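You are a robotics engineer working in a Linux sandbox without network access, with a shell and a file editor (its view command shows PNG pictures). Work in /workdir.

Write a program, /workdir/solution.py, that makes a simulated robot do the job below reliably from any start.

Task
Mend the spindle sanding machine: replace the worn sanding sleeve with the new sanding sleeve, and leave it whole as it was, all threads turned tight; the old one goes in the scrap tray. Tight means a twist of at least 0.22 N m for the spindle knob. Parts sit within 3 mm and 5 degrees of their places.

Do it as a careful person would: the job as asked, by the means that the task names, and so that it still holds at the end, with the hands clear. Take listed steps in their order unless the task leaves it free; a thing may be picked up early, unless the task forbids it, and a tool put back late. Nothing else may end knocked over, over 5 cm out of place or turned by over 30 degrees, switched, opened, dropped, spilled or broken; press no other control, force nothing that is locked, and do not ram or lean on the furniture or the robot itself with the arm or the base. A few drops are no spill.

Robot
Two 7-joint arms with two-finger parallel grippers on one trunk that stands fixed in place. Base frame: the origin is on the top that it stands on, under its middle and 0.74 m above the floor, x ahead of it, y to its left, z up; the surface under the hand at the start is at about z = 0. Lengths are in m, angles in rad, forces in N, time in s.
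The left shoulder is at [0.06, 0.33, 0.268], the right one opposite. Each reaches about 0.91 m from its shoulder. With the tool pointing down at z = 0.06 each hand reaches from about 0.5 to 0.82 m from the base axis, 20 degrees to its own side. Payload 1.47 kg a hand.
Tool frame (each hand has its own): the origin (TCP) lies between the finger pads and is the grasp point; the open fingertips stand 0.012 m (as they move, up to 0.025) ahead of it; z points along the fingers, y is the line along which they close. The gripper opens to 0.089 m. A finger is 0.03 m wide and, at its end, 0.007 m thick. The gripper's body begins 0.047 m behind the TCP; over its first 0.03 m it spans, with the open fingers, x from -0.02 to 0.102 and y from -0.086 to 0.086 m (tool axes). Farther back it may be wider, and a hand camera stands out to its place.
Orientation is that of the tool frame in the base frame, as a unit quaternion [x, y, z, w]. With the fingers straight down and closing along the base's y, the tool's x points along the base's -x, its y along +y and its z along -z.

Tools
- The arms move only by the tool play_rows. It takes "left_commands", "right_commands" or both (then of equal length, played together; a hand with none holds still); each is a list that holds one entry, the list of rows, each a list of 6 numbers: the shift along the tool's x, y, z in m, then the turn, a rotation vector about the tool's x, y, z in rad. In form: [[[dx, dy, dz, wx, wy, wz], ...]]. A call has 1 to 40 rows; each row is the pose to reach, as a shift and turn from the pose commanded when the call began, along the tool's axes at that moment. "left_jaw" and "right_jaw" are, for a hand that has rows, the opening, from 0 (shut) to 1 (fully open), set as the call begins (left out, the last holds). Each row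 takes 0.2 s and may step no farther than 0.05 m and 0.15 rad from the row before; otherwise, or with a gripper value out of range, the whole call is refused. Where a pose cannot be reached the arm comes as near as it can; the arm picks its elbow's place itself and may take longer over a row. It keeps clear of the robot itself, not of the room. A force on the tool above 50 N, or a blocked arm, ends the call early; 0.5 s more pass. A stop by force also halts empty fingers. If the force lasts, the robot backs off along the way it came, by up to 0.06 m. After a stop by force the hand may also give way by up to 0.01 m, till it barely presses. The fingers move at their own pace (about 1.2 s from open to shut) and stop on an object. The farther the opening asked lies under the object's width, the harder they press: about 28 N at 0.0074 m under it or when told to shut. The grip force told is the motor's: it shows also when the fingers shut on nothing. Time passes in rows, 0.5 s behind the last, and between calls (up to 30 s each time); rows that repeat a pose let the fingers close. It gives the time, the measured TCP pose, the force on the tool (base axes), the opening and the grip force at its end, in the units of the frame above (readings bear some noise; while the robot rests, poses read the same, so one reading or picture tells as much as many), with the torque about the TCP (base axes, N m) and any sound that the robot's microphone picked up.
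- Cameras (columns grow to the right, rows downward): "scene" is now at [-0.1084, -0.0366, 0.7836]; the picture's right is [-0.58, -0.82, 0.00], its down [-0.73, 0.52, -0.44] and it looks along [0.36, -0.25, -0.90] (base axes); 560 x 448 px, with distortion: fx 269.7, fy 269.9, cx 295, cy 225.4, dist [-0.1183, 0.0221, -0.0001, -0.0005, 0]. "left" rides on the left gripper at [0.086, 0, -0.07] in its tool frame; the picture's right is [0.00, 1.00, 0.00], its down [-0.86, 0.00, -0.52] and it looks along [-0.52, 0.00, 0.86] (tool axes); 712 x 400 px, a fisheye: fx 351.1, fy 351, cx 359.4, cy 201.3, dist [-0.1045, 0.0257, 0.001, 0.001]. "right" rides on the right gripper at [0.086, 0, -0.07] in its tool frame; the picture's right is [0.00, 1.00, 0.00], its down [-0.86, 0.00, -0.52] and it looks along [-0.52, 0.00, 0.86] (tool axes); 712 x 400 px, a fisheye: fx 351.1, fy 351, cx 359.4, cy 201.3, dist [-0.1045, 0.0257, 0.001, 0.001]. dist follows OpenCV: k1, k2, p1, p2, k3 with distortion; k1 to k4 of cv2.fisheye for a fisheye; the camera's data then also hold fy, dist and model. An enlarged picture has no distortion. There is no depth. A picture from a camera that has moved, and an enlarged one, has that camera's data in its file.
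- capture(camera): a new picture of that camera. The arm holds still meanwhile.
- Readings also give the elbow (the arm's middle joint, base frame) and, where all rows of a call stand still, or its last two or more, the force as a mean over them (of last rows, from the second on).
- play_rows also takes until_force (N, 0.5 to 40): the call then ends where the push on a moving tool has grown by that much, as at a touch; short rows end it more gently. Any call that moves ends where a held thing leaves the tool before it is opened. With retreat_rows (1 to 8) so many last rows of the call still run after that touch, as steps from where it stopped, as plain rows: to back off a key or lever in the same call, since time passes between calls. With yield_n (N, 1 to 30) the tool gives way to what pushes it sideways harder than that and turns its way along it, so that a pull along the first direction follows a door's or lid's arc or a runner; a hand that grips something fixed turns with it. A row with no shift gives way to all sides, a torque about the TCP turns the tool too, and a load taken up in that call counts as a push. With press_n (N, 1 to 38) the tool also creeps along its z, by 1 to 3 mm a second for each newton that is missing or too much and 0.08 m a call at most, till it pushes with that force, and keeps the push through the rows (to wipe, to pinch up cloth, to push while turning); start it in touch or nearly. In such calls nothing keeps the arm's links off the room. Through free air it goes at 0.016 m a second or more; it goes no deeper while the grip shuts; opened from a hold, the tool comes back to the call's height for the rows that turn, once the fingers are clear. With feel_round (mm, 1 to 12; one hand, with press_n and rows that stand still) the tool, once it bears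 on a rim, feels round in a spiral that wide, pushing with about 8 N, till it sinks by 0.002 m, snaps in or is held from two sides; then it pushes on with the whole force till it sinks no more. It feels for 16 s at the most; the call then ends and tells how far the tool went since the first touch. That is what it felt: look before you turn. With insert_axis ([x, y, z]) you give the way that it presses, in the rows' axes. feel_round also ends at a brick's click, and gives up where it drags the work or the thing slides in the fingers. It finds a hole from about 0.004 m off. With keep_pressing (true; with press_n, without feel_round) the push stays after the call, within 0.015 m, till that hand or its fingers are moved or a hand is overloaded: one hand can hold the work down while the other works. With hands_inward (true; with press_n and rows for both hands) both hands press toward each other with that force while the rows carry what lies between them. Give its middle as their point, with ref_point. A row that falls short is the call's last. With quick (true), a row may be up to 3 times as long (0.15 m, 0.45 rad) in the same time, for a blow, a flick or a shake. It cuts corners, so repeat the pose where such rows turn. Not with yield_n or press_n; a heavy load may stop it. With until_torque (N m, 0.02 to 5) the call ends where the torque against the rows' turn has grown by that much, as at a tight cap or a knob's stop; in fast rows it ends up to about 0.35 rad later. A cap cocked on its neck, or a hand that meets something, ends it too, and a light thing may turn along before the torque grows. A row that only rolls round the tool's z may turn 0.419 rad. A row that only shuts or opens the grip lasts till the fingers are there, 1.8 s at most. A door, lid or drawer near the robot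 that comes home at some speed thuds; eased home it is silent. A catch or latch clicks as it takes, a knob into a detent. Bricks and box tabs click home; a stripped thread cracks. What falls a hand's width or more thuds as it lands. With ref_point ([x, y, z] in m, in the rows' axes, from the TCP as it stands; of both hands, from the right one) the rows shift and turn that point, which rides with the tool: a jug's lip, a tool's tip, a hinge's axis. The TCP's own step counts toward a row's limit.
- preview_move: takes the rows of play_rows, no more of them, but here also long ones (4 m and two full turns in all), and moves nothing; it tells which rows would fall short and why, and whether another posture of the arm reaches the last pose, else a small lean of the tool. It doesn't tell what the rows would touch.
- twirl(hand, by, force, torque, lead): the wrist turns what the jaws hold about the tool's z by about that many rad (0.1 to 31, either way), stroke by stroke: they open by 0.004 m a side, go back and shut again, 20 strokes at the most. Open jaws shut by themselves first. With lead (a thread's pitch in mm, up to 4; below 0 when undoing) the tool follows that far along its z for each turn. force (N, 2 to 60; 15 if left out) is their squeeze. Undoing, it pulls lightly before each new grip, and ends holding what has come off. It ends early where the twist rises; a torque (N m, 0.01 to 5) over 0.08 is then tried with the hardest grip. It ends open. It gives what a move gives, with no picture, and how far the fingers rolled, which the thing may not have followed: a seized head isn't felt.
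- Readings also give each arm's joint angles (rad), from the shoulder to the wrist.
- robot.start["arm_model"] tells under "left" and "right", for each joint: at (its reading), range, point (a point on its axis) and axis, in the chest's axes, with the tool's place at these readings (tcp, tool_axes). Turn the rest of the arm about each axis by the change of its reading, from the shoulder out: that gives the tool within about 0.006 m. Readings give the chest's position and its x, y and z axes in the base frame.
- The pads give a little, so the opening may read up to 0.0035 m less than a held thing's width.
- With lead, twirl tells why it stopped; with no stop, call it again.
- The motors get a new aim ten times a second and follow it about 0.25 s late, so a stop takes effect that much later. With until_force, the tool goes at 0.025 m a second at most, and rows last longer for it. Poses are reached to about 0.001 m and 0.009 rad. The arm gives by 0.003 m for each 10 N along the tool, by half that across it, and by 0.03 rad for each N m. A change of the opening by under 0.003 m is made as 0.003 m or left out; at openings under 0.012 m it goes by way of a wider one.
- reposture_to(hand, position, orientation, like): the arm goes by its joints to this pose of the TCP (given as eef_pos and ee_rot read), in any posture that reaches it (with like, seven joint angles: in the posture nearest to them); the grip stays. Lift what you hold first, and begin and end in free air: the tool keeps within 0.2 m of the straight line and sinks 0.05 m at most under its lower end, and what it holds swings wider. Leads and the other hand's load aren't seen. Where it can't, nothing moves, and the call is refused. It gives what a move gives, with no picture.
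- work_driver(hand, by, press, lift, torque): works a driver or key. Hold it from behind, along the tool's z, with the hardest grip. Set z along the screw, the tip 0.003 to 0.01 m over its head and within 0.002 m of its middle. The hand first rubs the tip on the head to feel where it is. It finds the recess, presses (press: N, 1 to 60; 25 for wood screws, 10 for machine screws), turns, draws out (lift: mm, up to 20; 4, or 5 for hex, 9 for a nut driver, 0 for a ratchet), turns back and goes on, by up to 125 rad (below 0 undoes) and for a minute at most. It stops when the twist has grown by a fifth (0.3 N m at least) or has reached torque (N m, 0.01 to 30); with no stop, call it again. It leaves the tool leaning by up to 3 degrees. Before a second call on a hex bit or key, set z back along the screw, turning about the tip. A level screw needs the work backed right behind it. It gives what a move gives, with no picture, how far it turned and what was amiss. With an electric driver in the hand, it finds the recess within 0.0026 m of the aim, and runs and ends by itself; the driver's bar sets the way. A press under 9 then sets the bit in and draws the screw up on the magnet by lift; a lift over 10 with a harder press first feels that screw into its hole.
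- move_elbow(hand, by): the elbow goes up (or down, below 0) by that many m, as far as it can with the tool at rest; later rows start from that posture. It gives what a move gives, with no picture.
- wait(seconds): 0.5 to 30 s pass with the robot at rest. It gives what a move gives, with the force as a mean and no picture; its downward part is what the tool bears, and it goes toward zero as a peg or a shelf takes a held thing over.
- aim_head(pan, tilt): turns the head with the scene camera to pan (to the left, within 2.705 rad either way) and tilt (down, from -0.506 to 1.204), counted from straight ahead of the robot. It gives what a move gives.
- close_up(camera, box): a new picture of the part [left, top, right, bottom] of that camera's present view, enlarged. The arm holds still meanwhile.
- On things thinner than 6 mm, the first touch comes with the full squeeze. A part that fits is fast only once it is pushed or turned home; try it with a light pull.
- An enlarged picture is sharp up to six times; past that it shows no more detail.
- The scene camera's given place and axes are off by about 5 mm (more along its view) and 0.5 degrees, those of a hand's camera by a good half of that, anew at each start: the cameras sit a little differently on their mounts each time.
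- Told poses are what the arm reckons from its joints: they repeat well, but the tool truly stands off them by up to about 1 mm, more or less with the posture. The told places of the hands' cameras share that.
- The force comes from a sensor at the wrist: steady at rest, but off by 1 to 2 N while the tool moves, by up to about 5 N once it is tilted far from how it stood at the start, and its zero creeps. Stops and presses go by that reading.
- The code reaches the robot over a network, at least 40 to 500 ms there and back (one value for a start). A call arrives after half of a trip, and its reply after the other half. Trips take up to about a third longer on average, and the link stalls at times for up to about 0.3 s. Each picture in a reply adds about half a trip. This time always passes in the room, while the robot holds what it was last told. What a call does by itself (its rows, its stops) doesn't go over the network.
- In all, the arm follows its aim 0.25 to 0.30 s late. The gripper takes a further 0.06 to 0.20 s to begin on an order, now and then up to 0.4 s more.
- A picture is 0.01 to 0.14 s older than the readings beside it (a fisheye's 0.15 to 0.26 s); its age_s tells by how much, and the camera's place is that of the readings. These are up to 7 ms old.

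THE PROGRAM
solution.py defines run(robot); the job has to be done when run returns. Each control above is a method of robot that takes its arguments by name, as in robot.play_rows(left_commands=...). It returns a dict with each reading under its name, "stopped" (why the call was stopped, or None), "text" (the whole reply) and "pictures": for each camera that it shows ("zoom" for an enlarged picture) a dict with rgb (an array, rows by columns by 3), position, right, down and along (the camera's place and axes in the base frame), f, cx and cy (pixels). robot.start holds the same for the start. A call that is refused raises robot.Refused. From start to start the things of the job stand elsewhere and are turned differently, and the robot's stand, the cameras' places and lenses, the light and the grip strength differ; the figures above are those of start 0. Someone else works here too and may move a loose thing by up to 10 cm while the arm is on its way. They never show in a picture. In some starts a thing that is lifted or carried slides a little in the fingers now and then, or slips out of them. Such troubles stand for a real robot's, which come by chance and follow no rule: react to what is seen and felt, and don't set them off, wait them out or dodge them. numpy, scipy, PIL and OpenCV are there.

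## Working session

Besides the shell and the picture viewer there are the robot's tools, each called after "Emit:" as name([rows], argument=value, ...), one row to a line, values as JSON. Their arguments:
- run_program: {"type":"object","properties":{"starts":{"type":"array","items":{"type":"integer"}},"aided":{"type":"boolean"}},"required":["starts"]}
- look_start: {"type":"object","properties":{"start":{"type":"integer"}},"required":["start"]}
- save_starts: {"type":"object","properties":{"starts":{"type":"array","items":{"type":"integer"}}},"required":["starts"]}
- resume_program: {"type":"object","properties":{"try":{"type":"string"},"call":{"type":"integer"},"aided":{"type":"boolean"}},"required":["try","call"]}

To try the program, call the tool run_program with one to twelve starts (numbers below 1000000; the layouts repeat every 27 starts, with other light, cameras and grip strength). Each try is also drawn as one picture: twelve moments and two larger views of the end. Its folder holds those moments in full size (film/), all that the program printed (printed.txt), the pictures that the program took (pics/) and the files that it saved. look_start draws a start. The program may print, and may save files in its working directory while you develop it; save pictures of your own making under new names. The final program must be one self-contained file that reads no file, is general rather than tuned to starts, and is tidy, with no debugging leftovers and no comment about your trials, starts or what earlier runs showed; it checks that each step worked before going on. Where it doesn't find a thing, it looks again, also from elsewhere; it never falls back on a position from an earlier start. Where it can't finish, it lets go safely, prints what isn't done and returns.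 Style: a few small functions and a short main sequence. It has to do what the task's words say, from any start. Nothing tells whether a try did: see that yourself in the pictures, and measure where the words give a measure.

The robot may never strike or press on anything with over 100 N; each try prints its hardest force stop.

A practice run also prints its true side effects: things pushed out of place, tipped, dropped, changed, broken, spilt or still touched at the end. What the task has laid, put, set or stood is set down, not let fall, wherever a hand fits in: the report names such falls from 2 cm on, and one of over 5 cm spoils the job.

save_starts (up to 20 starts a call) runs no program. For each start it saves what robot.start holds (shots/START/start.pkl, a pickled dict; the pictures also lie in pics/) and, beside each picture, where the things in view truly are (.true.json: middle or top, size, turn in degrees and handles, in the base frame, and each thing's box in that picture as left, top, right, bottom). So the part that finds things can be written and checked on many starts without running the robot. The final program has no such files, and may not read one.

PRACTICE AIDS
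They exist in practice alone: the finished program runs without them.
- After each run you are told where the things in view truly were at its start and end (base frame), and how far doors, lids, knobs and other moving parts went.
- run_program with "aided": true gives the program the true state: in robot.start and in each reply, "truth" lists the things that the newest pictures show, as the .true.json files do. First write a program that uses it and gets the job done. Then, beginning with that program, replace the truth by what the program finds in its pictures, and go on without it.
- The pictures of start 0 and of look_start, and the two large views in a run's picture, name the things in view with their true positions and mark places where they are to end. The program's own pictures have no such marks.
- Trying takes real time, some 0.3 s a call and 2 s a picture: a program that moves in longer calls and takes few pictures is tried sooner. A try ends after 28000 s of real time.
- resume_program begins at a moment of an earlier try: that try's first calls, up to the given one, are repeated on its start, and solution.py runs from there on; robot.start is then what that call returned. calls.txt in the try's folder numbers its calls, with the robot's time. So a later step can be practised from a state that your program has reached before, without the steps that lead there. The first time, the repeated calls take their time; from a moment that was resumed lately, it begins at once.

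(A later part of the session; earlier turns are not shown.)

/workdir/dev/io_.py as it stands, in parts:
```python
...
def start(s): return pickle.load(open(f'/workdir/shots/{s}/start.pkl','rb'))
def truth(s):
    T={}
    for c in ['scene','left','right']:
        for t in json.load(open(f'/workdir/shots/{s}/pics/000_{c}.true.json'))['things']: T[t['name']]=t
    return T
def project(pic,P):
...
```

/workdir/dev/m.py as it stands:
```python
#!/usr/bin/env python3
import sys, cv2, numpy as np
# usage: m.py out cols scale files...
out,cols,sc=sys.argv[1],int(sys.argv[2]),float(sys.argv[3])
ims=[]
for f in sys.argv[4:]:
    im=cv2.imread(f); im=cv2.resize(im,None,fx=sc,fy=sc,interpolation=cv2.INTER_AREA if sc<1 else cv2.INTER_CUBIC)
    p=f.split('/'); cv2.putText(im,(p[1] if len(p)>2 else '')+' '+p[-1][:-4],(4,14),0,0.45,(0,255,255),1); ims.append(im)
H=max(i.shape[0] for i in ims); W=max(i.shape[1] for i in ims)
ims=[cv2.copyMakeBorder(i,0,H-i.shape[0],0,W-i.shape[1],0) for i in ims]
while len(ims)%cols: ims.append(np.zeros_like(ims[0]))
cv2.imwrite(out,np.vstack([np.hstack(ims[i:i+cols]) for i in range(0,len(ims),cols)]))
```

Emit:
run_program(starts=[3,18,12,19,20,11], aided=true)

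```text
start 3: the program ran to its end; ended at 39 s after 27 calls; force stops 0; side effects: none; picture: runs/015_start3/film.png
truly, at the start (base frame, m): new sanding sleeve middle [0.043, -0.111, 0.038], turned 78.0 degrees; drum washer middle [0.29, -0.345, 0.149], turned -90.0 degrees; spindle knob middle [0.29, -0.345, 0.166], turned -90.0 degrees; worn sanding sleeve middle [0.29, -0.345, 0.106], turned -90.0 degrees; sleeve tray top [0.275, -0.675, 0.004], turned -88.0 degrees; spindle sanding machine middle [0.291, -0.345, 0.085], turned -90.0 degrees; mallet core block middle [0.398, 0.132, 0.01], turned -96.0 degrees; sander leaflet middle [0.613, -0.47, 0.133], turned -83.0 degrees; smooth mallet cheek middle [0.26, 0.127, 0.01], turned -93.0 degrees; scrap tray middle [0.275, -0.675, 0.015], turned -88.0 degrees
truly, at the end (base frame, m): new sanding sleeve middle [0.043, -0.111, 0.038], turned 78.0 degrees; drum washer middle [0.29, -0.345, 0.149], turned -90.0 degrees; spindle knob middle [0.29, -0.345, 0.166], turned -90.0 degrees; worn sanding sleeve middle [0.29, -0.345, 0.106], turned -90.0 degrees; sleeve tray top [0.275, -0.675, 0.004], turned -88.0 degrees; smooth mallet cheek middle [0.26, 0.127, 0.01], turned -93.0 degrees; spindle sanding machine middle [0.291, -0.345, 0.085], turned -90.0 degrees; mallet leaflet middle [0.599, 0.375, 0.133], turned -90.0 degrees; mallet handle middle [0.405, 0.355, 0.009], turned -89.0 degrees; mallet core block middle [0.398, 0.132, 0.01], turned -96.0 degrees
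go t=5.0 p=[0.3602, 0.2999, 0.4201] yaw=3.142 z=[0. 0.] F=[0.4, -0.4, -0.1] T=[0.06, 0.07, 0.0] w=0.0887 g=0.0 stop= []
rep t=8.7 p=[0.3294, -0.2601, 0.3799] yaw=0.247 z=[0.004 0.002] F=[0.0, 0.2, -0.2] T=[-0.03, -0.02, 0.01] w=0.0887 g=0.1 stop= []
      q [0.225, -0.654, 0.017, 2.176, 0.012, 1.616, -0.009] [-0.0729, -0.3601, 0.5321]
swing t=10.9 p=[0.29, -0.3453, 0.3004] yaw=-0.064 z=[-0.006  0.   ] F=[-0.1, 0.0, -0.4] T=[-0.01, -0.02, 0.02] w=0.0887 g=0.0 stop= []
      q [0.086, -0.881, -0.098, 2.522, -0.075, 1.504, 0.094] [-0.132, -0.352, 0.495]
swing t=14.6 p=[0.2905, -0.345, 0.2194] yaw=-1.636 z=[-0.    -0.003] F=[-0.1, 0.2, 0.1] T=[-0.04, 0.0, 0.01] w=0.0887 g=0.1 stop= []
      q [-0.363, -0.922, 0.246, 2.756, 0.199, 1.295, 1.368] [-0.1248, -0.2461, 0.4861]
swing t=18.3 p=[0.2906, -0.3454, 0.2209] yaw=-0.064 z=[0.002 0.002] F=[-0.1, 0.2, -0.2] T=[-0.04, -0.01, 0.01] w=0.0887 g=0.1 stop= []
      q [0.047, -0.897, -0.094, 2.758, -0.075, 1.279, 0.073] [-0.136, -0.344, 0.492]
swing t=22.0 p=[0.2895, -0.345, 0.2197] yaw=1.504 z=[0.001 0.001] F=[-0.3, 0.2, -0.2] T=[-0.04, -0.04, 0.01] w=0.0887 g=0.0 stop= []
      q [0.466, -0.988, -0.421, 2.747, -0.356, 1.351, -1.201] [-0.125, -0.4471, 0.4689]
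swing t=25.7 p=[0.29, -0.3447, 0.2602] yaw=-0.066 z=[-0.004 -0.006] F=[-0.1, 0.1, -0.1] T=[0.0, -0.02, 0.01] w=0.0887 g=0.1 stop= []
      q [0.045, -0.897, -0.075, 2.644, -0.065, 1.396, 0.077] [-0.136, -0.3427, 0.4921]
swing t=28.8 p=[0.2762, -0.675, 0.2588] yaw=-1.008 z=[-0.002  0.005] F=[-0.2, 0.1, -0.4] T=[-0.01, -0.03, 0.01] w=0.0887 g=0.0 stop= []
      q [-0.384, -0.271, -0.571, 2.185, -0.152, 1.196, 0.127] [0.016, -0.3429, 0.562]
swing t=32.2 p=[0.2911, -0.3448, 0.2591] yaw=-0.070 z=[ 0.006 -0.004] F=[-0.1, 0.3, -0.4] T=[-0.04, -0.03, 0.02] w=0.0887 g=0.1 stop= []
      q [0.042, -0.902, -0.073, 2.651, -0.063, 1.386, 0.077] [-0.1371, -0.3421, 0.491]
swing t=35.9 p=[0.0422, -0.1119, 0.2608] yaw=1.654 z=[0.004 0.004] F=[-0.1, 0.0, -0.4] T=[0.0, -0.02, 0.01] w=0.0887 g=0.1 stop= []
      q [1.025, -1.063, 0.417, 2.649, 0.36, 1.515, -0.435] [-0.0791, -0.5179, 0.4521]
preview -1.57 every row is in reach
preview -0.8 every row is in reach
preview 0 every row is in reach
preview 0.8 every row is in reach
preview 1.57 every row is in reach
swing t=38.7 p=[0.0426, -0.1114, 0.1302] yaw=1.643 z=[-0.006 -0.003] F=[-0.2, 0.1, -0.1] T=[-0.01, -0.04, 0.01] w=0.0887 g=0.0 stop= []
      q [1.103, -0.974, 0.6, 2.974, 0.552, 1.117, -0.438] [-0.0649, -0.511, 0.4691]

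start 18: the program ran to its end; ended at 35 s after 27 calls; force stops 0; side effects: none; picture: runs/015_start18/film.png
truly, at the start (base frame, m): new sanding sleeve middle [0.059, 0.105, 0.038], turned -41.0 degrees; drum washer middle [0.166, -0.11, 0.149], turned -45.0 degrees; spindle knob middle [0.166, -0.11, 0.166], turned -45.0 degrees; worn sanding sleeve middle [0.166, -0.11, 0.106], turned -45.0 degrees; sleeve tray top [0.389, -0.354, 0.004], turned -43.0 degrees; scrap tray middle [0.389, -0.354, 0.015], turned -43.0 degrees; sander leaflet middle [0.394, 0.065, 0.133], turned -31.0 degrees; spindle sanding machine middle [0.167, -0.109, 0.085], turned -45.0 degrees
truly, at the end (base frame, m): new sanding sleeve middle [0.059, 0.105, 0.038], turned -41.0 degrees; drum washer middle [0.166, -0.11, 0.149], turned -45.0 degrees; spindle knob middle [0.166, -0.11, 0.166], turned -45.0 degrees; worn sanding sleeve middle [0.166, -0.11, 0.106], turned -45.0 degrees; sleeve tray top [0.389, -0.354, 0.004], turned -43.0 degrees; spindle sanding machine middle [0.167, -0.109, 0.085], turned -45.0 degrees; mallet core block middle [-0.095, 0.304, 0.01], turned -51.0 degrees; smooth mallet cheek middle [-0.189, 0.203, 0.01], turned -48.0 degrees; sander leaflet middle [0.394, 0.065, 0.133], turned -31.0 degrees
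go t=3.5 p=[0.3583, 0.2986, 0.4189] yaw=3.142 z=[-0.004 -0.002] F=[-6.6, -5.4, -0.9] T=[-0.01, 0.05, 0.3] w=0.0883 g=0.1 stop= []
rep t=7.2 p=[0.3297, -0.2597, 0.3804] yaw=0.249 z=[0.004 0.002] F=[0.0, 0.0, 0.1] T=[0.0, 0.0, 0.0] w=0.0888 g=0.0 stop= []
      q [0.168, -0.654, 0.054, 2.175, 0.035, 1.618, -0.037] [-0.0749, -0.35, 0.5319]
swing t=9.7 p=[0.1658, -0.1108, 0.2998] yaw=1.122 z=[-0.002 -0.004] F=[0.1, -0.1, 0.1] T=[0.02, 0.02, 0.0] w=0.0888 g=0.1 stop= []
      q [0.611, -0.892, 0.332, 2.492, 0.255, 1.518, -0.312] [-0.1111, -0.429, 0.4912]
swing t=13.3 p=[0.1661, -0.1097, 0.22] yaw=-0.448 z=[-0.004  0.001] F=[0.2, 0.0, 0.1] T=[0.0, 0.02, 0.0] w=0.0888 g=0.2 stop= []
      q [0.229, -1.093, 0.67, 2.684, 0.59, 1.468, 0.955] [-0.1822, -0.3528, 0.4391]
swing t=16.9 p=[0.1662, -0.1102, 0.2196] yaw=1.120 z=[-0.001  0.002] F=[0.1, 0.0, 0.1] T=[0.0, 0.01, -0.01] w=0.0888 g=0.1 stop= []
      q [0.63, -0.904, 0.398, 2.719, 0.323, 1.3, -0.325] [-0.1141, -0.432, 0.4868]
swing t=20.5 p=[0.1657, -0.11, 0.2201] yaw=2.698 z=[ 0.004 -0.001] F=[0.0, 0.0, 0.1] T=[0.01, 0.0, 0.0] w=0.0888 g=0.0 stop= []
      q [1.028, -0.836, 0.082, 2.731, 0.061, 1.243, -1.635] [-0.0379, -0.4841, 0.503]
swing t=24.2 p=[0.1657, -0.1099, 0.2604] yaw=1.117 z=[0.004 0.   ] F=[0.1, -0.1, 0.1] T=[0.01, 0.01, -0.01] w=0.0888 g=0.0 stop= []
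      q [0.606, -0.915, 0.374, 2.609, 0.295, 1.417, -0.323] [-0.1169, -0.429, 0.4848]
swing t=27.2 p=[0.3889, -0.3541, 0.2591] yaw=-0.074 z=[-0.006 -0.002] F=[0.2, 0.0, 0.2] T=[-0.01, 0.03, 0.0] w=0.0888 g=0.1 stop= []
      q [-0.077, -0.494, 0.005, 2.414, 0.0, 1.229, 0.0] [-0.0318, -0.3229, 0.5511]
swing t=30.4 p=[0.1657, -0.1108, 0.2594] yaw=1.127 z=[ 0.006 -0.001] F=[0.2, 0.1, 0.2] T=[-0.01, 0.02, 0.0] w=0.0888 g=0.1 stop= []
      q [0.6, -0.92, 0.379, 2.613, 0.297, 1.417, -0.335] [-0.1192, -0.4291, 0.4841]
swing t=32.7 p=[0.0595, 0.1064, 0.2613] yaw=1.571 z=[-0.008  0.003] F=[0.2, -0.1, -0.1] T=[0.01, 0.02, -0.01] w=0.0888 g=0.0 stop= []
      q [0.628, -0.215, 0.871, 2.087, 0.185, 1.197, -0.152] [0.013, -0.315, 0.5622]
preview -1.57 every row is in reach
preview -0.8 every row is in reach
preview 0 every row is in reach
preview 0.8 every row is in reach
preview 1.57 every row is in reach
swing t=35.1 p=[0.0597, 0.1047, 0.1304] yaw=1.571 z=[0. 0.] F=[0.2, 0.0, 0.3] T=[0.01, 0.03, 0.0] w=0.0888 g=0.1 stop= []
      q [0.616, 0.037, 0.958, 2.32, -0.04, 0.801, 0.031] [0.0688, -0.2711, 0.5599]

start 12: the program ran to its end; ended at 33 s after 27 calls; force stops 0; side effects: none; picture: runs/015_start12/film.png
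truly, at the start (base frame, m): new sanding sleeve middle [0.137, -0.159, 0.038], turned 99.0 degrees; drum washer middle [0.29, -0.195, 0.149], turned -90.0 degrees; spindle knob middle [0.29, -0.195, 0.166], turned -90.0 degrees; worn sanding sleeve middle [0.29, -0.195, 0.106], turned -90.0 degrees; sleeve tray top [0.275, -0.525, 0.004], turned -88.0 degrees; spindle sanding machine middle [0.291, -0.195, 0.085], turned -90.0 degrees; scrap tray middle [0.275, -0.525, 0.015], turned -88.0 degrees; sander leaflet middle [0.569, -0.235, 0.133], turned -89.0 degrees
truly, at the end (base frame, m): new sanding sleeve middle [0.137, -0.159, 0.038], turned 99.0 degrees; drum washer middle [0.29, -0.195, 0.149], turned -90.0 degrees; spindle knob middle [0.29, -0.195, 0.166], turned -90.0 degrees; worn sanding sleeve middle [0.29, -0.195, 0.106], turned -90.0 degrees; sleeve tray top [0.275, -0.525, 0.004], turned -88.0 degrees; spindle sanding machine middle [0.291, -0.195, 0.085], turned -90.0 degrees; scrap tray middle [0.275, -0.525, 0.015], turned -88.0 degrees; mallet core block middle [0.398, 0.282, 0.01], turned -96.0 degrees; smooth mallet cheek middle [0.26, 0.277, 0.01], turned -93.0 degrees; sander leaflet middle [0.569, -0.235, 0.133], turned -89.0 degrees
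go t=3.9 p=[0.3595, 0.3006, 0.4199] yaw=3.140 z=[-0.    -0.002] F=[0.1, -0.3, -0.1] T=[0.04, 0.01, 0.0] w=0.0887 g=0.1 stop= []
rep t=7.4 p=[0.3301, -0.2603, 0.3802] yaw=0.251 z=[-0.     0.002] F=[-0.1, 0.7, -0.1] T=[-0.1, 0.0, 0.0] w=0.0887 g=0.1 stop= []
      q [0.166, -0.649, 0.054, 2.171, 0.035, 1.62, -0.038] [-0.0741, -0.3501, 0.5329]
swing t=9.0 p=[0.2901, -0.195, 0.2995] yaw=0.526 z=[0.002 0.001] F=[0.3, 0.1, 0.2] T=[-0.02, 0.05, 0.0] w=0.0887 g=0.1 stop= []
      q [0.304, -0.756, 0.159, 2.459, 0.11, 1.431, -0.119] [-0.0979, -0.3708, 0.517]
swing t=12.5 p=[0.2897, -0.1955, 0.2201] yaw=-1.036 z=[-0.004 -0.002] F=[-0.3, 0.1, -0.3] T=[-0.02, -0.06, 0.01] w=0.0887 g=0.1 stop= []
      q [-0.079, -0.836, 0.503, 2.658, 0.382, 1.278, 1.192] [-0.124, -0.2899, 0.499]
swing t=16.0 p=[0.2898, -0.1945, 0.2199] yaw=0.528 z=[-0.001  0.002] F=[-0.2, 0.6, -0.1] T=[-0.09, -0.03, 0.01] w=0.0887 g=0.0 stop= []
      q [0.314, -0.744, 0.187, 2.677, 0.136, 1.201, -0.127] [-0.095, -0.3699, 0.519]
swing t=19.5 p=[0.2899, -0.1949, 0.2205] yaw=2.108 z=[0.008 0.002] F=[0.0, 0.5, -0.3] T=[-0.07, 0.0, 0.0] w=0.0887 g=0.0 stop= []
      q [0.691, -0.744, -0.136, 2.681, -0.101, 1.194, -1.48] [-0.059, -0.4372, 0.519]
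swing t=22.9 p=[0.2909, -0.1952, 0.2595] yaw=0.526 z=[-0.006 -0.002] F=[-0.1, 0.4, -0.3] T=[-0.07, -0.01, 0.0] w=0.0887 g=0.2 stop= []
      q [0.298, -0.752, 0.176, 2.567, 0.124, 1.325, -0.129] [-0.0981, -0.3692, 0.517]
swing t=25.9 p=[0.2744, -0.5253, 0.261] yaw=-0.738 z=[ 0.004 -0.001] F=[-0.3, 0.1, 0.6] T=[-0.01, -0.04, 0.01] w=0.0887 g=0.2 stop= []
      q [-0.393, -0.686, -0.276, 2.517, -0.18, 1.293, 0.18] [-0.0811, -0.287, 0.5271]
swing t=28.7 p=[0.2891, -0.1939, 0.2594] yaw=0.537 z=[-0.005 -0.004] F=[-0.5, 0.0, -0.3] T=[0.01, -0.07, 0.0] w=0.0887 g=0.0 stop= []
      q [0.298, -0.756, 0.182, 2.571, 0.129, 1.326, -0.138] [-0.0989, -0.3687, 0.5169]
swing t=30.5 p=[0.1374, -0.159, 0.2596] yaw=1.145 z=[0.005 0.003] F=[-0.3, 0.3, 0.2] T=[-0.05, -0.05, 0.0] w=0.0887 g=0.1 stop= []
      q [0.691, -1.15, 0.281, 2.714, 0.257, 1.557, -0.339] [-0.1401, -0.4759, 0.4338]
preview -1.57 every row is in reach
preview -0.8 every row is in reach
preview 0 every row is in reach
preview 0.8 every row is in reach
preview 1.57 every row is in reach
swing t=32.6 p=[0.1374, -0.1598, 0.1303] yaw=1.143 z=[-0.006 -0.002] F=[-0.7, 0.4, 0.2] T=[-0.07, -0.09, 0.0] w=0.0887 g=0.1 stop= []
      q [0.782, -1.119, 0.415, 3.065, 0.407, 1.197, -0.33] [-0.1271, -0.486, 0.439]

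start 19: the program ran to its end; ended at 42 s after 27 calls; force stops 0; side effects: none; picture: runs/015_start19/film.png
truly, at the start (base frame, m): new sanding sleeve middle [0.1, 0.005, 0.038], turned 167.0 degrees; drum washer middle [0.29, -0.245, 0.149], turned -90.0 degrees; spindle knob middle [0.29, -0.245, 0.166], turned -90.0 degrees; worn sanding sleeve middle [0.29, -0.245, 0.106], turned -90.0 degrees; sleeve tray top [0.275, -0.575, 0.004], turned -88.0 degrees; spindle sanding machine middle [0.291, -0.245, 0.085], turned -90.0 degrees; sander leaflet middle [0.567, -0.281, 0.133], turned -83.0 degrees; mallet core block middle [0.398, 0.232, 0.01], turned -96.0 degrees; scrap tray middle [0.275, -0.575, 0.015], turned -88.0 degrees; smooth mallet cheek middle [0.26, 0.227, 0.01], turned -93.0 degrees
truly, at the end (base frame, m): new sanding sleeve middle [0.1, 0.005, 0.038], turned 167.0 degrees; drum washer middle [0.29, -0.245, 0.149], turned -90.0 degrees; spindle knob middle [0.29, -0.245, 0.166], turned -90.0 degrees; worn sanding sleeve middle [0.29, -0.245, 0.106], turned -90.0 degrees; sleeve tray top [0.275, -0.575, 0.004], turned -88.0 degrees; smooth mallet cheek middle [0.26, 0.227, 0.01], turned -93.0 degrees; spindle sanding machine middle [0.291, -0.245, 0.085], turned -90.0 degrees; mallet core block middle [0.398, 0.232, 0.01], turned -96.0 degrees; mallet handle middle [0.405, 0.455, 0.009], turned -89.0 degrees; mallet leaflet middle [0.599, 0.475, 0.133], turned -90.0 degrees
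-0.002] F=[0.0, -0.1, -0.1] T=[0.01, 0.03, 0.01] w=0.0888 g=0.1 stop= []
      q [0.187, -0.653, 0.044, 2.175, 0.024, 1.616, -0.026] [-0.074, -0.353, 0.5329]
swing t=11.3 p=[0.2896, -0.2455, 0.3002] yaw=0.356 z=[-0.003  0.006] F=[0.1, 0.2, 0.0] T=[-0.04, 0.02, 0.01] w=0.0888 g=0.1 stop= []
      q [0.243, -0.829, 0.072, 2.499, 0.058, 1.471, -0.073] [-0.116, -0.3701, 0.5042]
swing t=15.3 p=[0.2903, -0.2454, 0.2202] yaw=-1.218 z=[-0.001 -0.004] F=[0.1, 0.0, 0.1] T=[0.0, 0.01, 0.02] w=0.0888 g=0.1 stop= []
      q [-0.173, -0.909, 0.429, 2.712, 0.342, 1.309, 1.227] [-0.1348, -0.2742, 0.486]
swing t=19.2 p=[0.2901, -0.245, 0.2202] yaw=0.358 z=[-0.001  0.004] F=[-0.1, 0.1, 0.1] T=[-0.03, 0.0, 0.0] w=0.0888 g=0.1 stop= []
      q [0.237, -0.833, 0.094, 2.73, 0.077, 1.241, -0.08] [-0.117, -0.3681, 0.5038]
swing t=23.2 p=[0.29, -0.245, 0.2204] yaw=1.926 z=[ 0.    -0.003] F=[0.1, 0.1, 0.0] T=[-0.01, 0.01, 0.01] w=0.0888 g=0.2 stop= []
      q [0.634, -0.85, -0.229, 2.724, -0.185, 1.258, -1.388] [-0.0832, -0.45, 0.5]
swing t=27.2 p=[0.2898, -0.2444, 0.2594] yaw=0.348 z=[ 0.005 -0.003] F=[0.1, 0.0, -0.1] T=[0.01, 0.02, 0.01] w=0.0888 g=0.1 stop= []
      q [0.215, -0.845, 0.108, 2.623, 0.08, 1.358, -0.077] [-0.122, -0.364, 0.5009]
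swing t=30.7 p=[0.2752, -0.5756, 0.2596] yaw=-0.849 z=[-0.002  0.001] F=[0.0, 0.1, 0.0] T=[-0.02, 0.01, 0.0] w=0.0888 g=0.1 stop= []
      q [-0.428, -0.548, -0.353, 2.421, -0.192, 1.248, 0.18] [-0.0479, -0.3011, 0.5441]
swing t=34.2 p=[0.2896, -0.2445, 0.2613] yaw=0.352 z=[-0.002 -0.   ] F=[-0.1, 0.2, -0.1] T=[-0.02, 0.0, 0.01] w=0.0888 g=0.1 stop= []
      q [0.204, -0.84, 0.112, 2.613, 0.086, 1.367, -0.091] [-0.1211, -0.3611, 0.503]
swing t=37.2 p=[0.0989, 0.0038, 0.26] yaw=1.455 z=[0.002 0.007] F=[-0.1, 0.2, -0.1] T=[-0.03, -0.01, 0.0] w=0.0888 g=0.1 stop= []
      q [0.763, -0.588, 0.569, 2.395, 0.318, 1.267, -0.298] [-0.05, -0.396, 0.536]
preview -1.57 every row is in reach
preview -0.8 every row is in reach
preview 0 every row is in reach
preview 0.8 every row is in reach
preview 1.57 right hand would fall short: row 3 (row 3: the arm would meet the robot's body; short by 0.046 m and 0.0 rad; no clear posture reaches the last pose from here; it does with the tool turned by [-0.262, 0.035, 0.0] rad about the base axes)
swing t=41.2 p=[0.1006, 0.0045, 0.1299] yaw=1.452 z=[-0.    -0.003] F=[0.0, 0.3, -0.1] T=[-0.04, 0.02, 0.0] w=0.0888 g=0.0 stop= []
      q [0.744, -0.387, 0.714, 2.641, 0.342, 0.833, -0.269] [-0.0182, -0.3551, 0.5541]

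start 20: the program ran to its end; ended at 35 s after 27 calls; force stops 0; side effects: none; picture: runs/015_start20/film.png
truly, at the start (base frame, m): new sanding sleeve middle [0.4, -0.053, 0.038], turned -38.0 degrees; drum washer middle [0.24, -0.195, 0.149], turned -90.0 degrees; spindle knob middle [0.24, -0.195, 0.166], turned -90.0 degrees; worn sanding sleeve middle [0.24, -0.195, 0.106], turned -90.0 degrees; sleeve tray top [0.225, -0.525, 0.004], turned -88.0 degrees; spindle sanding machine middle [0.241, -0.195, 0.085], turned -90.0 degrees; sander leaflet middle [0.561, -0.2, 0.133], turned -87.0 degrees; scrap tray middle [0.225, -0.525, 0.015], turned -88.0 degrees
truly, at the end (base frame, m): new sanding sleeve middle [0.4, -0.053, 0.038], turned -38.0 degrees; drum washer middle [0.24, -0.195, 0.149], turned -90.0 degrees; spindle knob middle [0.24, -0.195, 0.166], turned -90.0 degrees; worn sanding sleeve middle [0.24, -0.195, 0.106], turned -90.0 degrees; sleeve tray top [0.225, -0.525, 0.004], turned -88.0 degrees; sander leaflet middle [0.561, -0.2, 0.133], turned -87.0 degrees; spindle sanding machine middle [0.241, -0.195, 0.085], turned -90.0 degrees; mallet core block middle [0.348, 0.282, 0.01], turned -96.0 degrees; smooth mallet cheek middle [0.21, 0.277, 0.01], turned -93.0 degrees; mallet leaflet middle [0.549, 0.525, 0.133], turned -90.0 degrees
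go t=3.7 p=[0.3598, 0.3004, 0.4193] yaw=3.142 z=[ 0.    -0.002] F=[0.1, 0.2, 0.3] T=[-0.01, 0.02, 0.0] w=0.0887 g=0.0 stop= []
rep t=7.5 p=[0.3298, -0.26, 0.3799] yaw=0.249 z=[0. 0.] F=[-0.1, 0.0, 0.0] T=[0.01, -0.01, 0.01] w=0.0887 g=0.1 stop= []
      q [0.182, -0.651, 0.045, 2.175, 0.028, 1.618, -0.028] [-0.0741, -0.352, 0.533]
swing t=9.4 p=[0.2398, -0.1955, 0.2994] yaw=0.643 z=[0.004 0.001] F=[-0.2, 0.0, 0.0] T=[0.01, -0.03, 0.01] w=0.0887 g=0.1 stop= []
      q [0.384, -0.923, 0.162, 2.538, 0.131, 1.52, -0.166] [-0.131, -0.3981, 0.4859]
swing t=12.9 p=[0.2405, -0.1944, 0.2206] yaw=-0.926 z=[-0.008 -0.003] F=[0.0, -0.1, 0.1] T=[0.02, 0.01, 0.0] w=0.0887 g=0.1 stop= []
      q [-0.038, -1.058, 0.518, 2.737, 0.449, 1.428, 1.087] [-0.1719, -0.295, 0.4511]
swing t=16.5 p=[0.2397, -0.1951, 0.2202] yaw=0.643 z=[ 0.004 -0.001] F=[0.0, 0.0, -0.1] T=[0.0, 0.0, 0.0] w=0.0887 g=0.0 stop= []
      q [0.386, -0.948, 0.209, 2.772, 0.175, 1.307, -0.18] [-0.137, -0.3981, 0.4809]
swing t=20.1 p=[0.2397, -0.1953, 0.2199] yaw=2.215 z=[-0.002  0.005] F=[-0.2, -0.2, 0.0] T=[0.03, -0.02, 0.0] w=0.0887 g=0.1 stop= []
      q [0.808, -0.934, -0.138, 2.773, -0.11, 1.297, -1.459] [-0.0761, -0.4831, 0.484]
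swing t=23.6 p=[0.2401, -0.1946, 0.2606] yaw=0.647 z=[-0.001 -0.004] F=[-0.1, -0.2, -0.2] T=[0.04, -0.01, 0.0] w=0.0887 g=0.1 stop= []
      q [0.368, -0.937, 0.197, 2.651, 0.157, 1.424, -0.183] [-0.136, -0.3948, 0.4829]
swing t=26.9 p=[0.2239, -0.5255, 0.2589] yaw=-0.874 z=[0.005 0.006] F=[0.2, -0.1, 0.0] T=[0.01, 0.03, 0.0] w=0.0887 g=0.1 stop= []
      q [-0.482, -0.834, -0.297, 2.595, -0.216, 1.363, 0.234] [-0.1101, -0.2589, 0.5021]
swing t=30.2 p=[0.2387, -0.1948, 0.2586] yaw=0.643 z=[-0.004 -0.008] F=[0.0, -0.1, -0.1] T=[0.01, 0.0, 0.0] w=0.0887 g=0.0 stop= []
      q [0.365, -0.941, 0.202, 2.656, 0.161, 1.424, -0.182] [-0.137, -0.394, 0.482]
swing t=32.2 p=[0.4, -0.0522, 0.2597] yaw=0.683 z=[0.001 0.004] F=[-0.2, -0.1, 0.0] T=[0.02, -0.03, 0.01] w=0.0887 g=0.0 stop= []
      q [0.297, -0.133, 0.367, 2.086, 0.056, 1.178, -0.042] [0.064, -0.3092, 0.565]
preview -1.57 every row is in reach
preview -0.8 every row is in reach
preview 0 every row is in reach
preview 0.8 every row is in reach
preview 1.57 every row is in reach
swing t=34.4 p=[0.4, -0.0536, 0.1301] yaw=0.692 z=[-0.001 -0.003] F=[0.0, -0.3, -0.1] T=[0.04, 0.01, 0.0] w=0.0887 g=0.1 stop= []
      q [0.304, 0.037, 0.382, 2.304, -0.023, 0.806, 0.009] [0.111, -0.294, 0.559]

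start 11: the program ran to its end; ended at 37 s after 27 calls; force stops 0; side effects: none; picture: runs/015_start11/film.png
truly, at the start (base frame, m): new sanding sleeve middle [0.14, 0.176, 0.038], turned 179.0 degrees; drum washer middle [0.24, -0.195, 0.149], turned -90.0 degrees; spindle knob middle [0.24, -0.195, 0.166], turned -90.0 degrees; worn sanding sleeve middle [0.24, -0.195, 0.106], turned -90.0 degrees; sleeve tray top [0.225, -0.525, 0.004], turned -88.0 degrees; sander leaflet middle [0.503, -0.23, 0.133], turned -77.0 degrees; spindle sanding machine middle [0.241, -0.195, 0.085], turned -90.0 degrees
truly, at the end (base frame, m): new sanding sleeve middle [0.14, 0.176, 0.038], turned 179.0 degrees; drum washer middle [0.24, -0.195, 0.149], turned -90.0 degrees; spindle knob middle [0.24, -0.195, 0.166], turned -90.0 degrees; worn sanding sleeve middle [0.24, -0.195, 0.106], turned -90.0 degrees; sleeve tray top [0.225, -0.525, 0.004], turned -88.0 degrees; smooth mallet cheek middle [0.21, 0.277, 0.01], turned -93.0 degrees; mallet core block middle [0.348, 0.282, 0.01], turned -96.0 degrees; spindle sanding machine middle [0.241, -0.195, 0.085], turned -90.0 degrees; mallet handle middle [0.355, 0.505, 0.009], turned -89.0 degrees; mallet leaflet middle [0.549, 0.525, 0.133], turned -90.0 degrees
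7 g=0.1 stop= []
      q [0.192, -0.651, 0.04, 2.173, 0.023, 1.62, -0.026] [-0.074, -0.354, 0.5332]
swing t=10.1 p=[0.2401, -0.195, 0.2999] yaw=0.643 z=[0.003 0.005] F=[0.0, 0.1, -0.2] T=[-0.01, 0.0, 0.01] w=0.0887 g=0.1 stop= []
      q [0.393, -0.922, 0.155, 2.536, 0.127, 1.517, -0.161] [-0.1299, -0.3999, 0.4861]
swing t=13.7 p=[0.2403, -0.1948, 0.2207] yaw=-0.925 z=[-0.007 -0.005] F=[0.0, -0.3, 0.0] T=[0.04, -0.01, 0.01] w=0.0887 g=0.0 stop= []
      q [-0.044, -1.065, 0.524, 2.737, 0.454, 1.429, 1.082] [-0.173, -0.2928, 0.4501]
swing t=17.3 p=[0.2397, -0.1951, 0.2195] yaw=0.645 z=[0.001 0.003] F=[-0.1, -0.1, 0.0] T=[0.01, -0.02, 0.0] w=0.0887 g=0.0 stop= []
      q [0.394, -0.944, 0.199, 2.772, 0.169, 1.306, -0.176] [-0.1349, -0.4, 0.482]
swing t=20.9 p=[0.2398, -0.1951, 0.22] yaw=2.210 z=[0.003 0.005] F=[0.0, -0.2, 0.1] T=[0.03, 0.01, 0.01] w=0.0887 g=0.1 stop= []
      q [0.815, -0.937, -0.14, 2.773, -0.115, 1.297, -1.447] [-0.0761, -0.484, 0.4829]
swing t=24.6 p=[0.2398, -0.1948, 0.2599] yaw=0.643 z=[-0.    -0.006] F=[0.2, -0.1, -0.4] T=[0.02, 0.02, 0.01] w=0.0887 g=0.1 stop= []
      q [0.377, -0.939, 0.194, 2.655, 0.152, 1.421, -0.175] [-0.1349, -0.396, 0.483]
swing t=27.8 p=[0.2251, -0.5256, 0.2598] yaw=-0.869 z=[0.002 0.004] F=[-0.1, 0.2, -0.2] T=[-0.05, -0.03, 0.01] w=0.0887 g=0.0 stop= []
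      q [-0.471, -0.831, -0.3, 2.59, -0.222, 1.367, 0.237] [-0.1099, -0.2608, 0.5029]
swing t=31.2 p=[0.2392, -0.1944, 0.259] yaw=0.645 z=[-0.003 -0.005] F=[0.1, 0.1, 0.0] T=[-0.02, 0.01, 0.0] w=0.0887 g=0.1 stop= []
      q [0.372, -0.937, 0.195, 2.655, 0.157, 1.422, -0.18] [-0.1348, -0.3951, 0.483]
swing t=34.7 p=[0.1405, 0.1765, 0.26] yaw=1.412 z=[0.002 0.004] F=[0.6, 0.1, -0.3] T=[-0.02, 0.08, 0.0] w=0.0887 g=0.1 stop= []
      q [0.695, 0.166, 0.771, 1.801, -0.124, 1.22, 0.091] [0.102, -0.2469, 0.551]
preview -1.57 every row is in reach
preview -0.8 every row is in reach
preview 0 every row is in reach
preview 0.8 right hand would fall short: row 2, 3 (row 2: the arm would meet the other arm; short by 0.102 m and 0.0 rad; another posture of the arm reaches the last pose)
preview 1.57 right hand would fall short: row 2, 3 (row 2: the arm would meet the other arm; short by 0.066 m and 0.0 rad; another posture of the arm reaches the last pose)
swing t=37.2 p=[0.1402, 0.1751, 0.1306] yaw=1.409 z=[-0.    -0.003] F=[0.0, -0.1, 0.1] T=[0.01, -0.01, -0.01] w=0.0887 g=0.0 stop= []
      q [0.745, 0.328, 0.714, 2.011, -0.272, 0.899, 0.195] [0.133, -0.215, 0.5331]
```

```bash
cd /workdir; ls runs/015_start18/pics/*.png | xargs -n1 basename | tr '\n' ' '; L=""; for s in 18 3 19; do L="$L $(ls runs/015_start$s/pics/*scene.png | sed -n 2p) $(ls runs/015_start$s/pics/*right.png | sed -n '2p;4p')"; done; python3 dev/m.py dev/v.png 3 0.75 $L
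```

```text
000_left.png 000_right.png 000_scene.png 005_scene.png 006_right.png 008_zoom.png 011_zoom.png 013_zoom.png 016_zoom.png 020_right.png 024_right.png 025_scene.png 032_zoom.png 
```

View /workdir/dev/v.png

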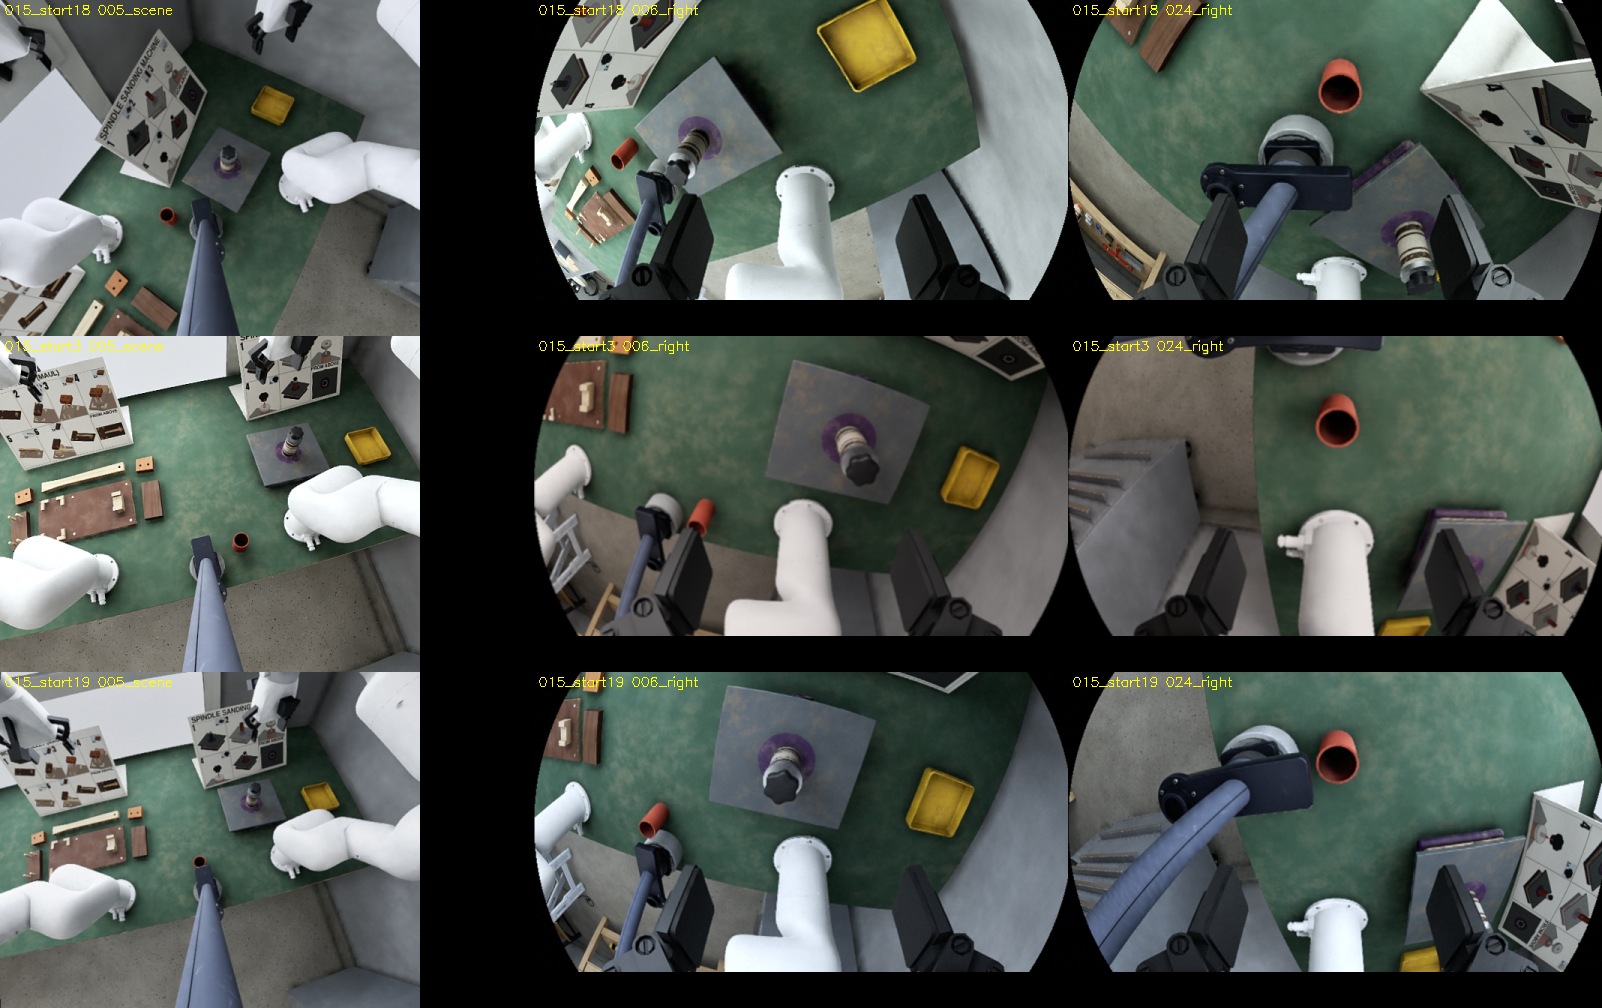

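```bash
cd /workdir; cat > dev/col.py <<'E'
import sys; sys.path.insert(0,'dev')
from io_ import *
import glob
def hsv(px): return cv2.cvtColor(px.reshape(1,-1,3),cv2.COLOR_RGB2HSV)[0].astype(float)*[2,1/255,1]
def samp(pic,P):
    uv=project(pic,P).round().astype(int); H,W=pic['rgb'].shape[:2]
    ok=(uv[:,0]>=0)&(uv[:,0]<W)&(uv[:,1]>=0)&(uv[:,1]<H)
    return pic['rgb'][uv[ok,1],uv[ok,0]]
a=np.linspace(0,6.28,30); C=np.stack([np.cos(a),np.sin(a),0*a],1)
R={}
for s in range(40):
    d=start(s); T=truth(s); pic=d['pictures']['scene']
    S=np.array(T['spindle knob']['centre'])*[1,1,0]; N=np.array(T['new sanding sleeve']['centre'])*[1,1,0]; Y=np.array(T['sleeve tray']['top'])
    for n,P in dict(disc=S+[0,0,0.068]+0.035*C,table=S+[0,0,0.068]+0.075*C,knob=S+[0,0,0.179]+0.006*C,sleeve=N+[0,0,0.02]+0.004*C,tray=Y+[0.03,0,0]+0.02*C,bench=N+0.06*C).items():
        px=samp(pic,P); R.setdefault(n,[]).append(hsv(np.median(px,0).astype(np.uint8))[0])
for n,v in R.items():
    v=np.array(v); print(n); print('  H',np.sort(v[:,0]).astype(int).tolist()); print('  S',np.percentile(v[:,1],[0,10,50,90,100]).round(2),'V',np.percentile(v[:,2],[0,10,50,90,100]))
E
python3 dev/col.py; L=""; for s in 3 18 12 19 20 11; do L="$L $(ls runs/015_start$s/pics/*zoom.png | sed -n '2p;5p')"; done; python3 dev/m.py dev/v.png 4 0.5 $L
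```

```text
disc
  H [6, 192, 258, 258, 258, 260, 262, 262, 262, 264, 266, 266, 266, 266, 266, 270, 270, 272, 272, 274, 274, 274, 274, 276, 276, 276, 276, 276, 276, 278, 280, 280, 282, 284, 286, 286, 288, 292, 294, 298]
  S [0.02 0.2  0.28 0.34 0.35] V [ 54.   76.9  90.5 111.4 245. ]
table
  H [0, 60, 80, 140, 172, 180, 180, 180, 180, 186, 190, 190, 192, 194, 194, 194, 194, 196, 196, 198, 200, 200, 200, 200, 202, 202, 202, 204, 204, 204, 206, 208, 208, 210, 210, 212, 214, 220, 226, 228]
  S [0.01 0.03 0.08 0.15 0.18] V [ 72.   98.8 112.5 133.4 223. ]
knob
  H [0, 0, 192, 192, 196, 198, 200, 202, 202, 204, 204, 206, 206, 206, 210, 210, 210, 210, 210, 210, 214, 214, 214, 216, 218, 220, 220, 220, 226, 226, 226, 226, 228, 228, 240, 240, 240, 240, 240, 270]
  S [0.   0.05 0.11 0.18 0.24] V [ 26.   41.   51.   65.1 255. ]
sleeve
  H [6, 8, 8, 8, 8, 8, 8, 8, 8, 8, 10, 10, 10, 10, 10, 10, 10, 10, 10, 10, 10, 10, 10, 10, 10, 10, 10, 10, 10, 10, 10, 10, 10, 12, 16, 20, 22, 30, 38, 226]
  S [0.26 0.65 0.79 0.86 1.  ] V [  4.    8.8  77.5 104.2 128. ]
tray
  H [12, 40, 40, 40, 42, 42, 42, 42, 42, 42, 42, 42, 44, 44, 44, 44, 44, 44, 44, 44, 46, 46, 46, 46, 46, 46, 46, 48, 48, 48, 60, 120, 150, 180, 180, 190, 192, 196, 200, 200]
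  S [0.   0.02 0.74 0.79 0.83] V [111.  146.9 164.  235.1 255. ]
bench
  H [116, 122, 126, 128, 128, 130, 130, 132, 134, 134, 136, 136, 138, 138, 140, 140, 140, 140, 140, 142, 142, 142, 142, 142, 142, 144, 144, 144, 144, 144, 144, 146, 146, 148, 148, 150, 150, 152, 152, 160]
  S [0.16 0.2  0.24 0.28 0.29] V [ 61.   90.4 119.  139.2 152. ]
```

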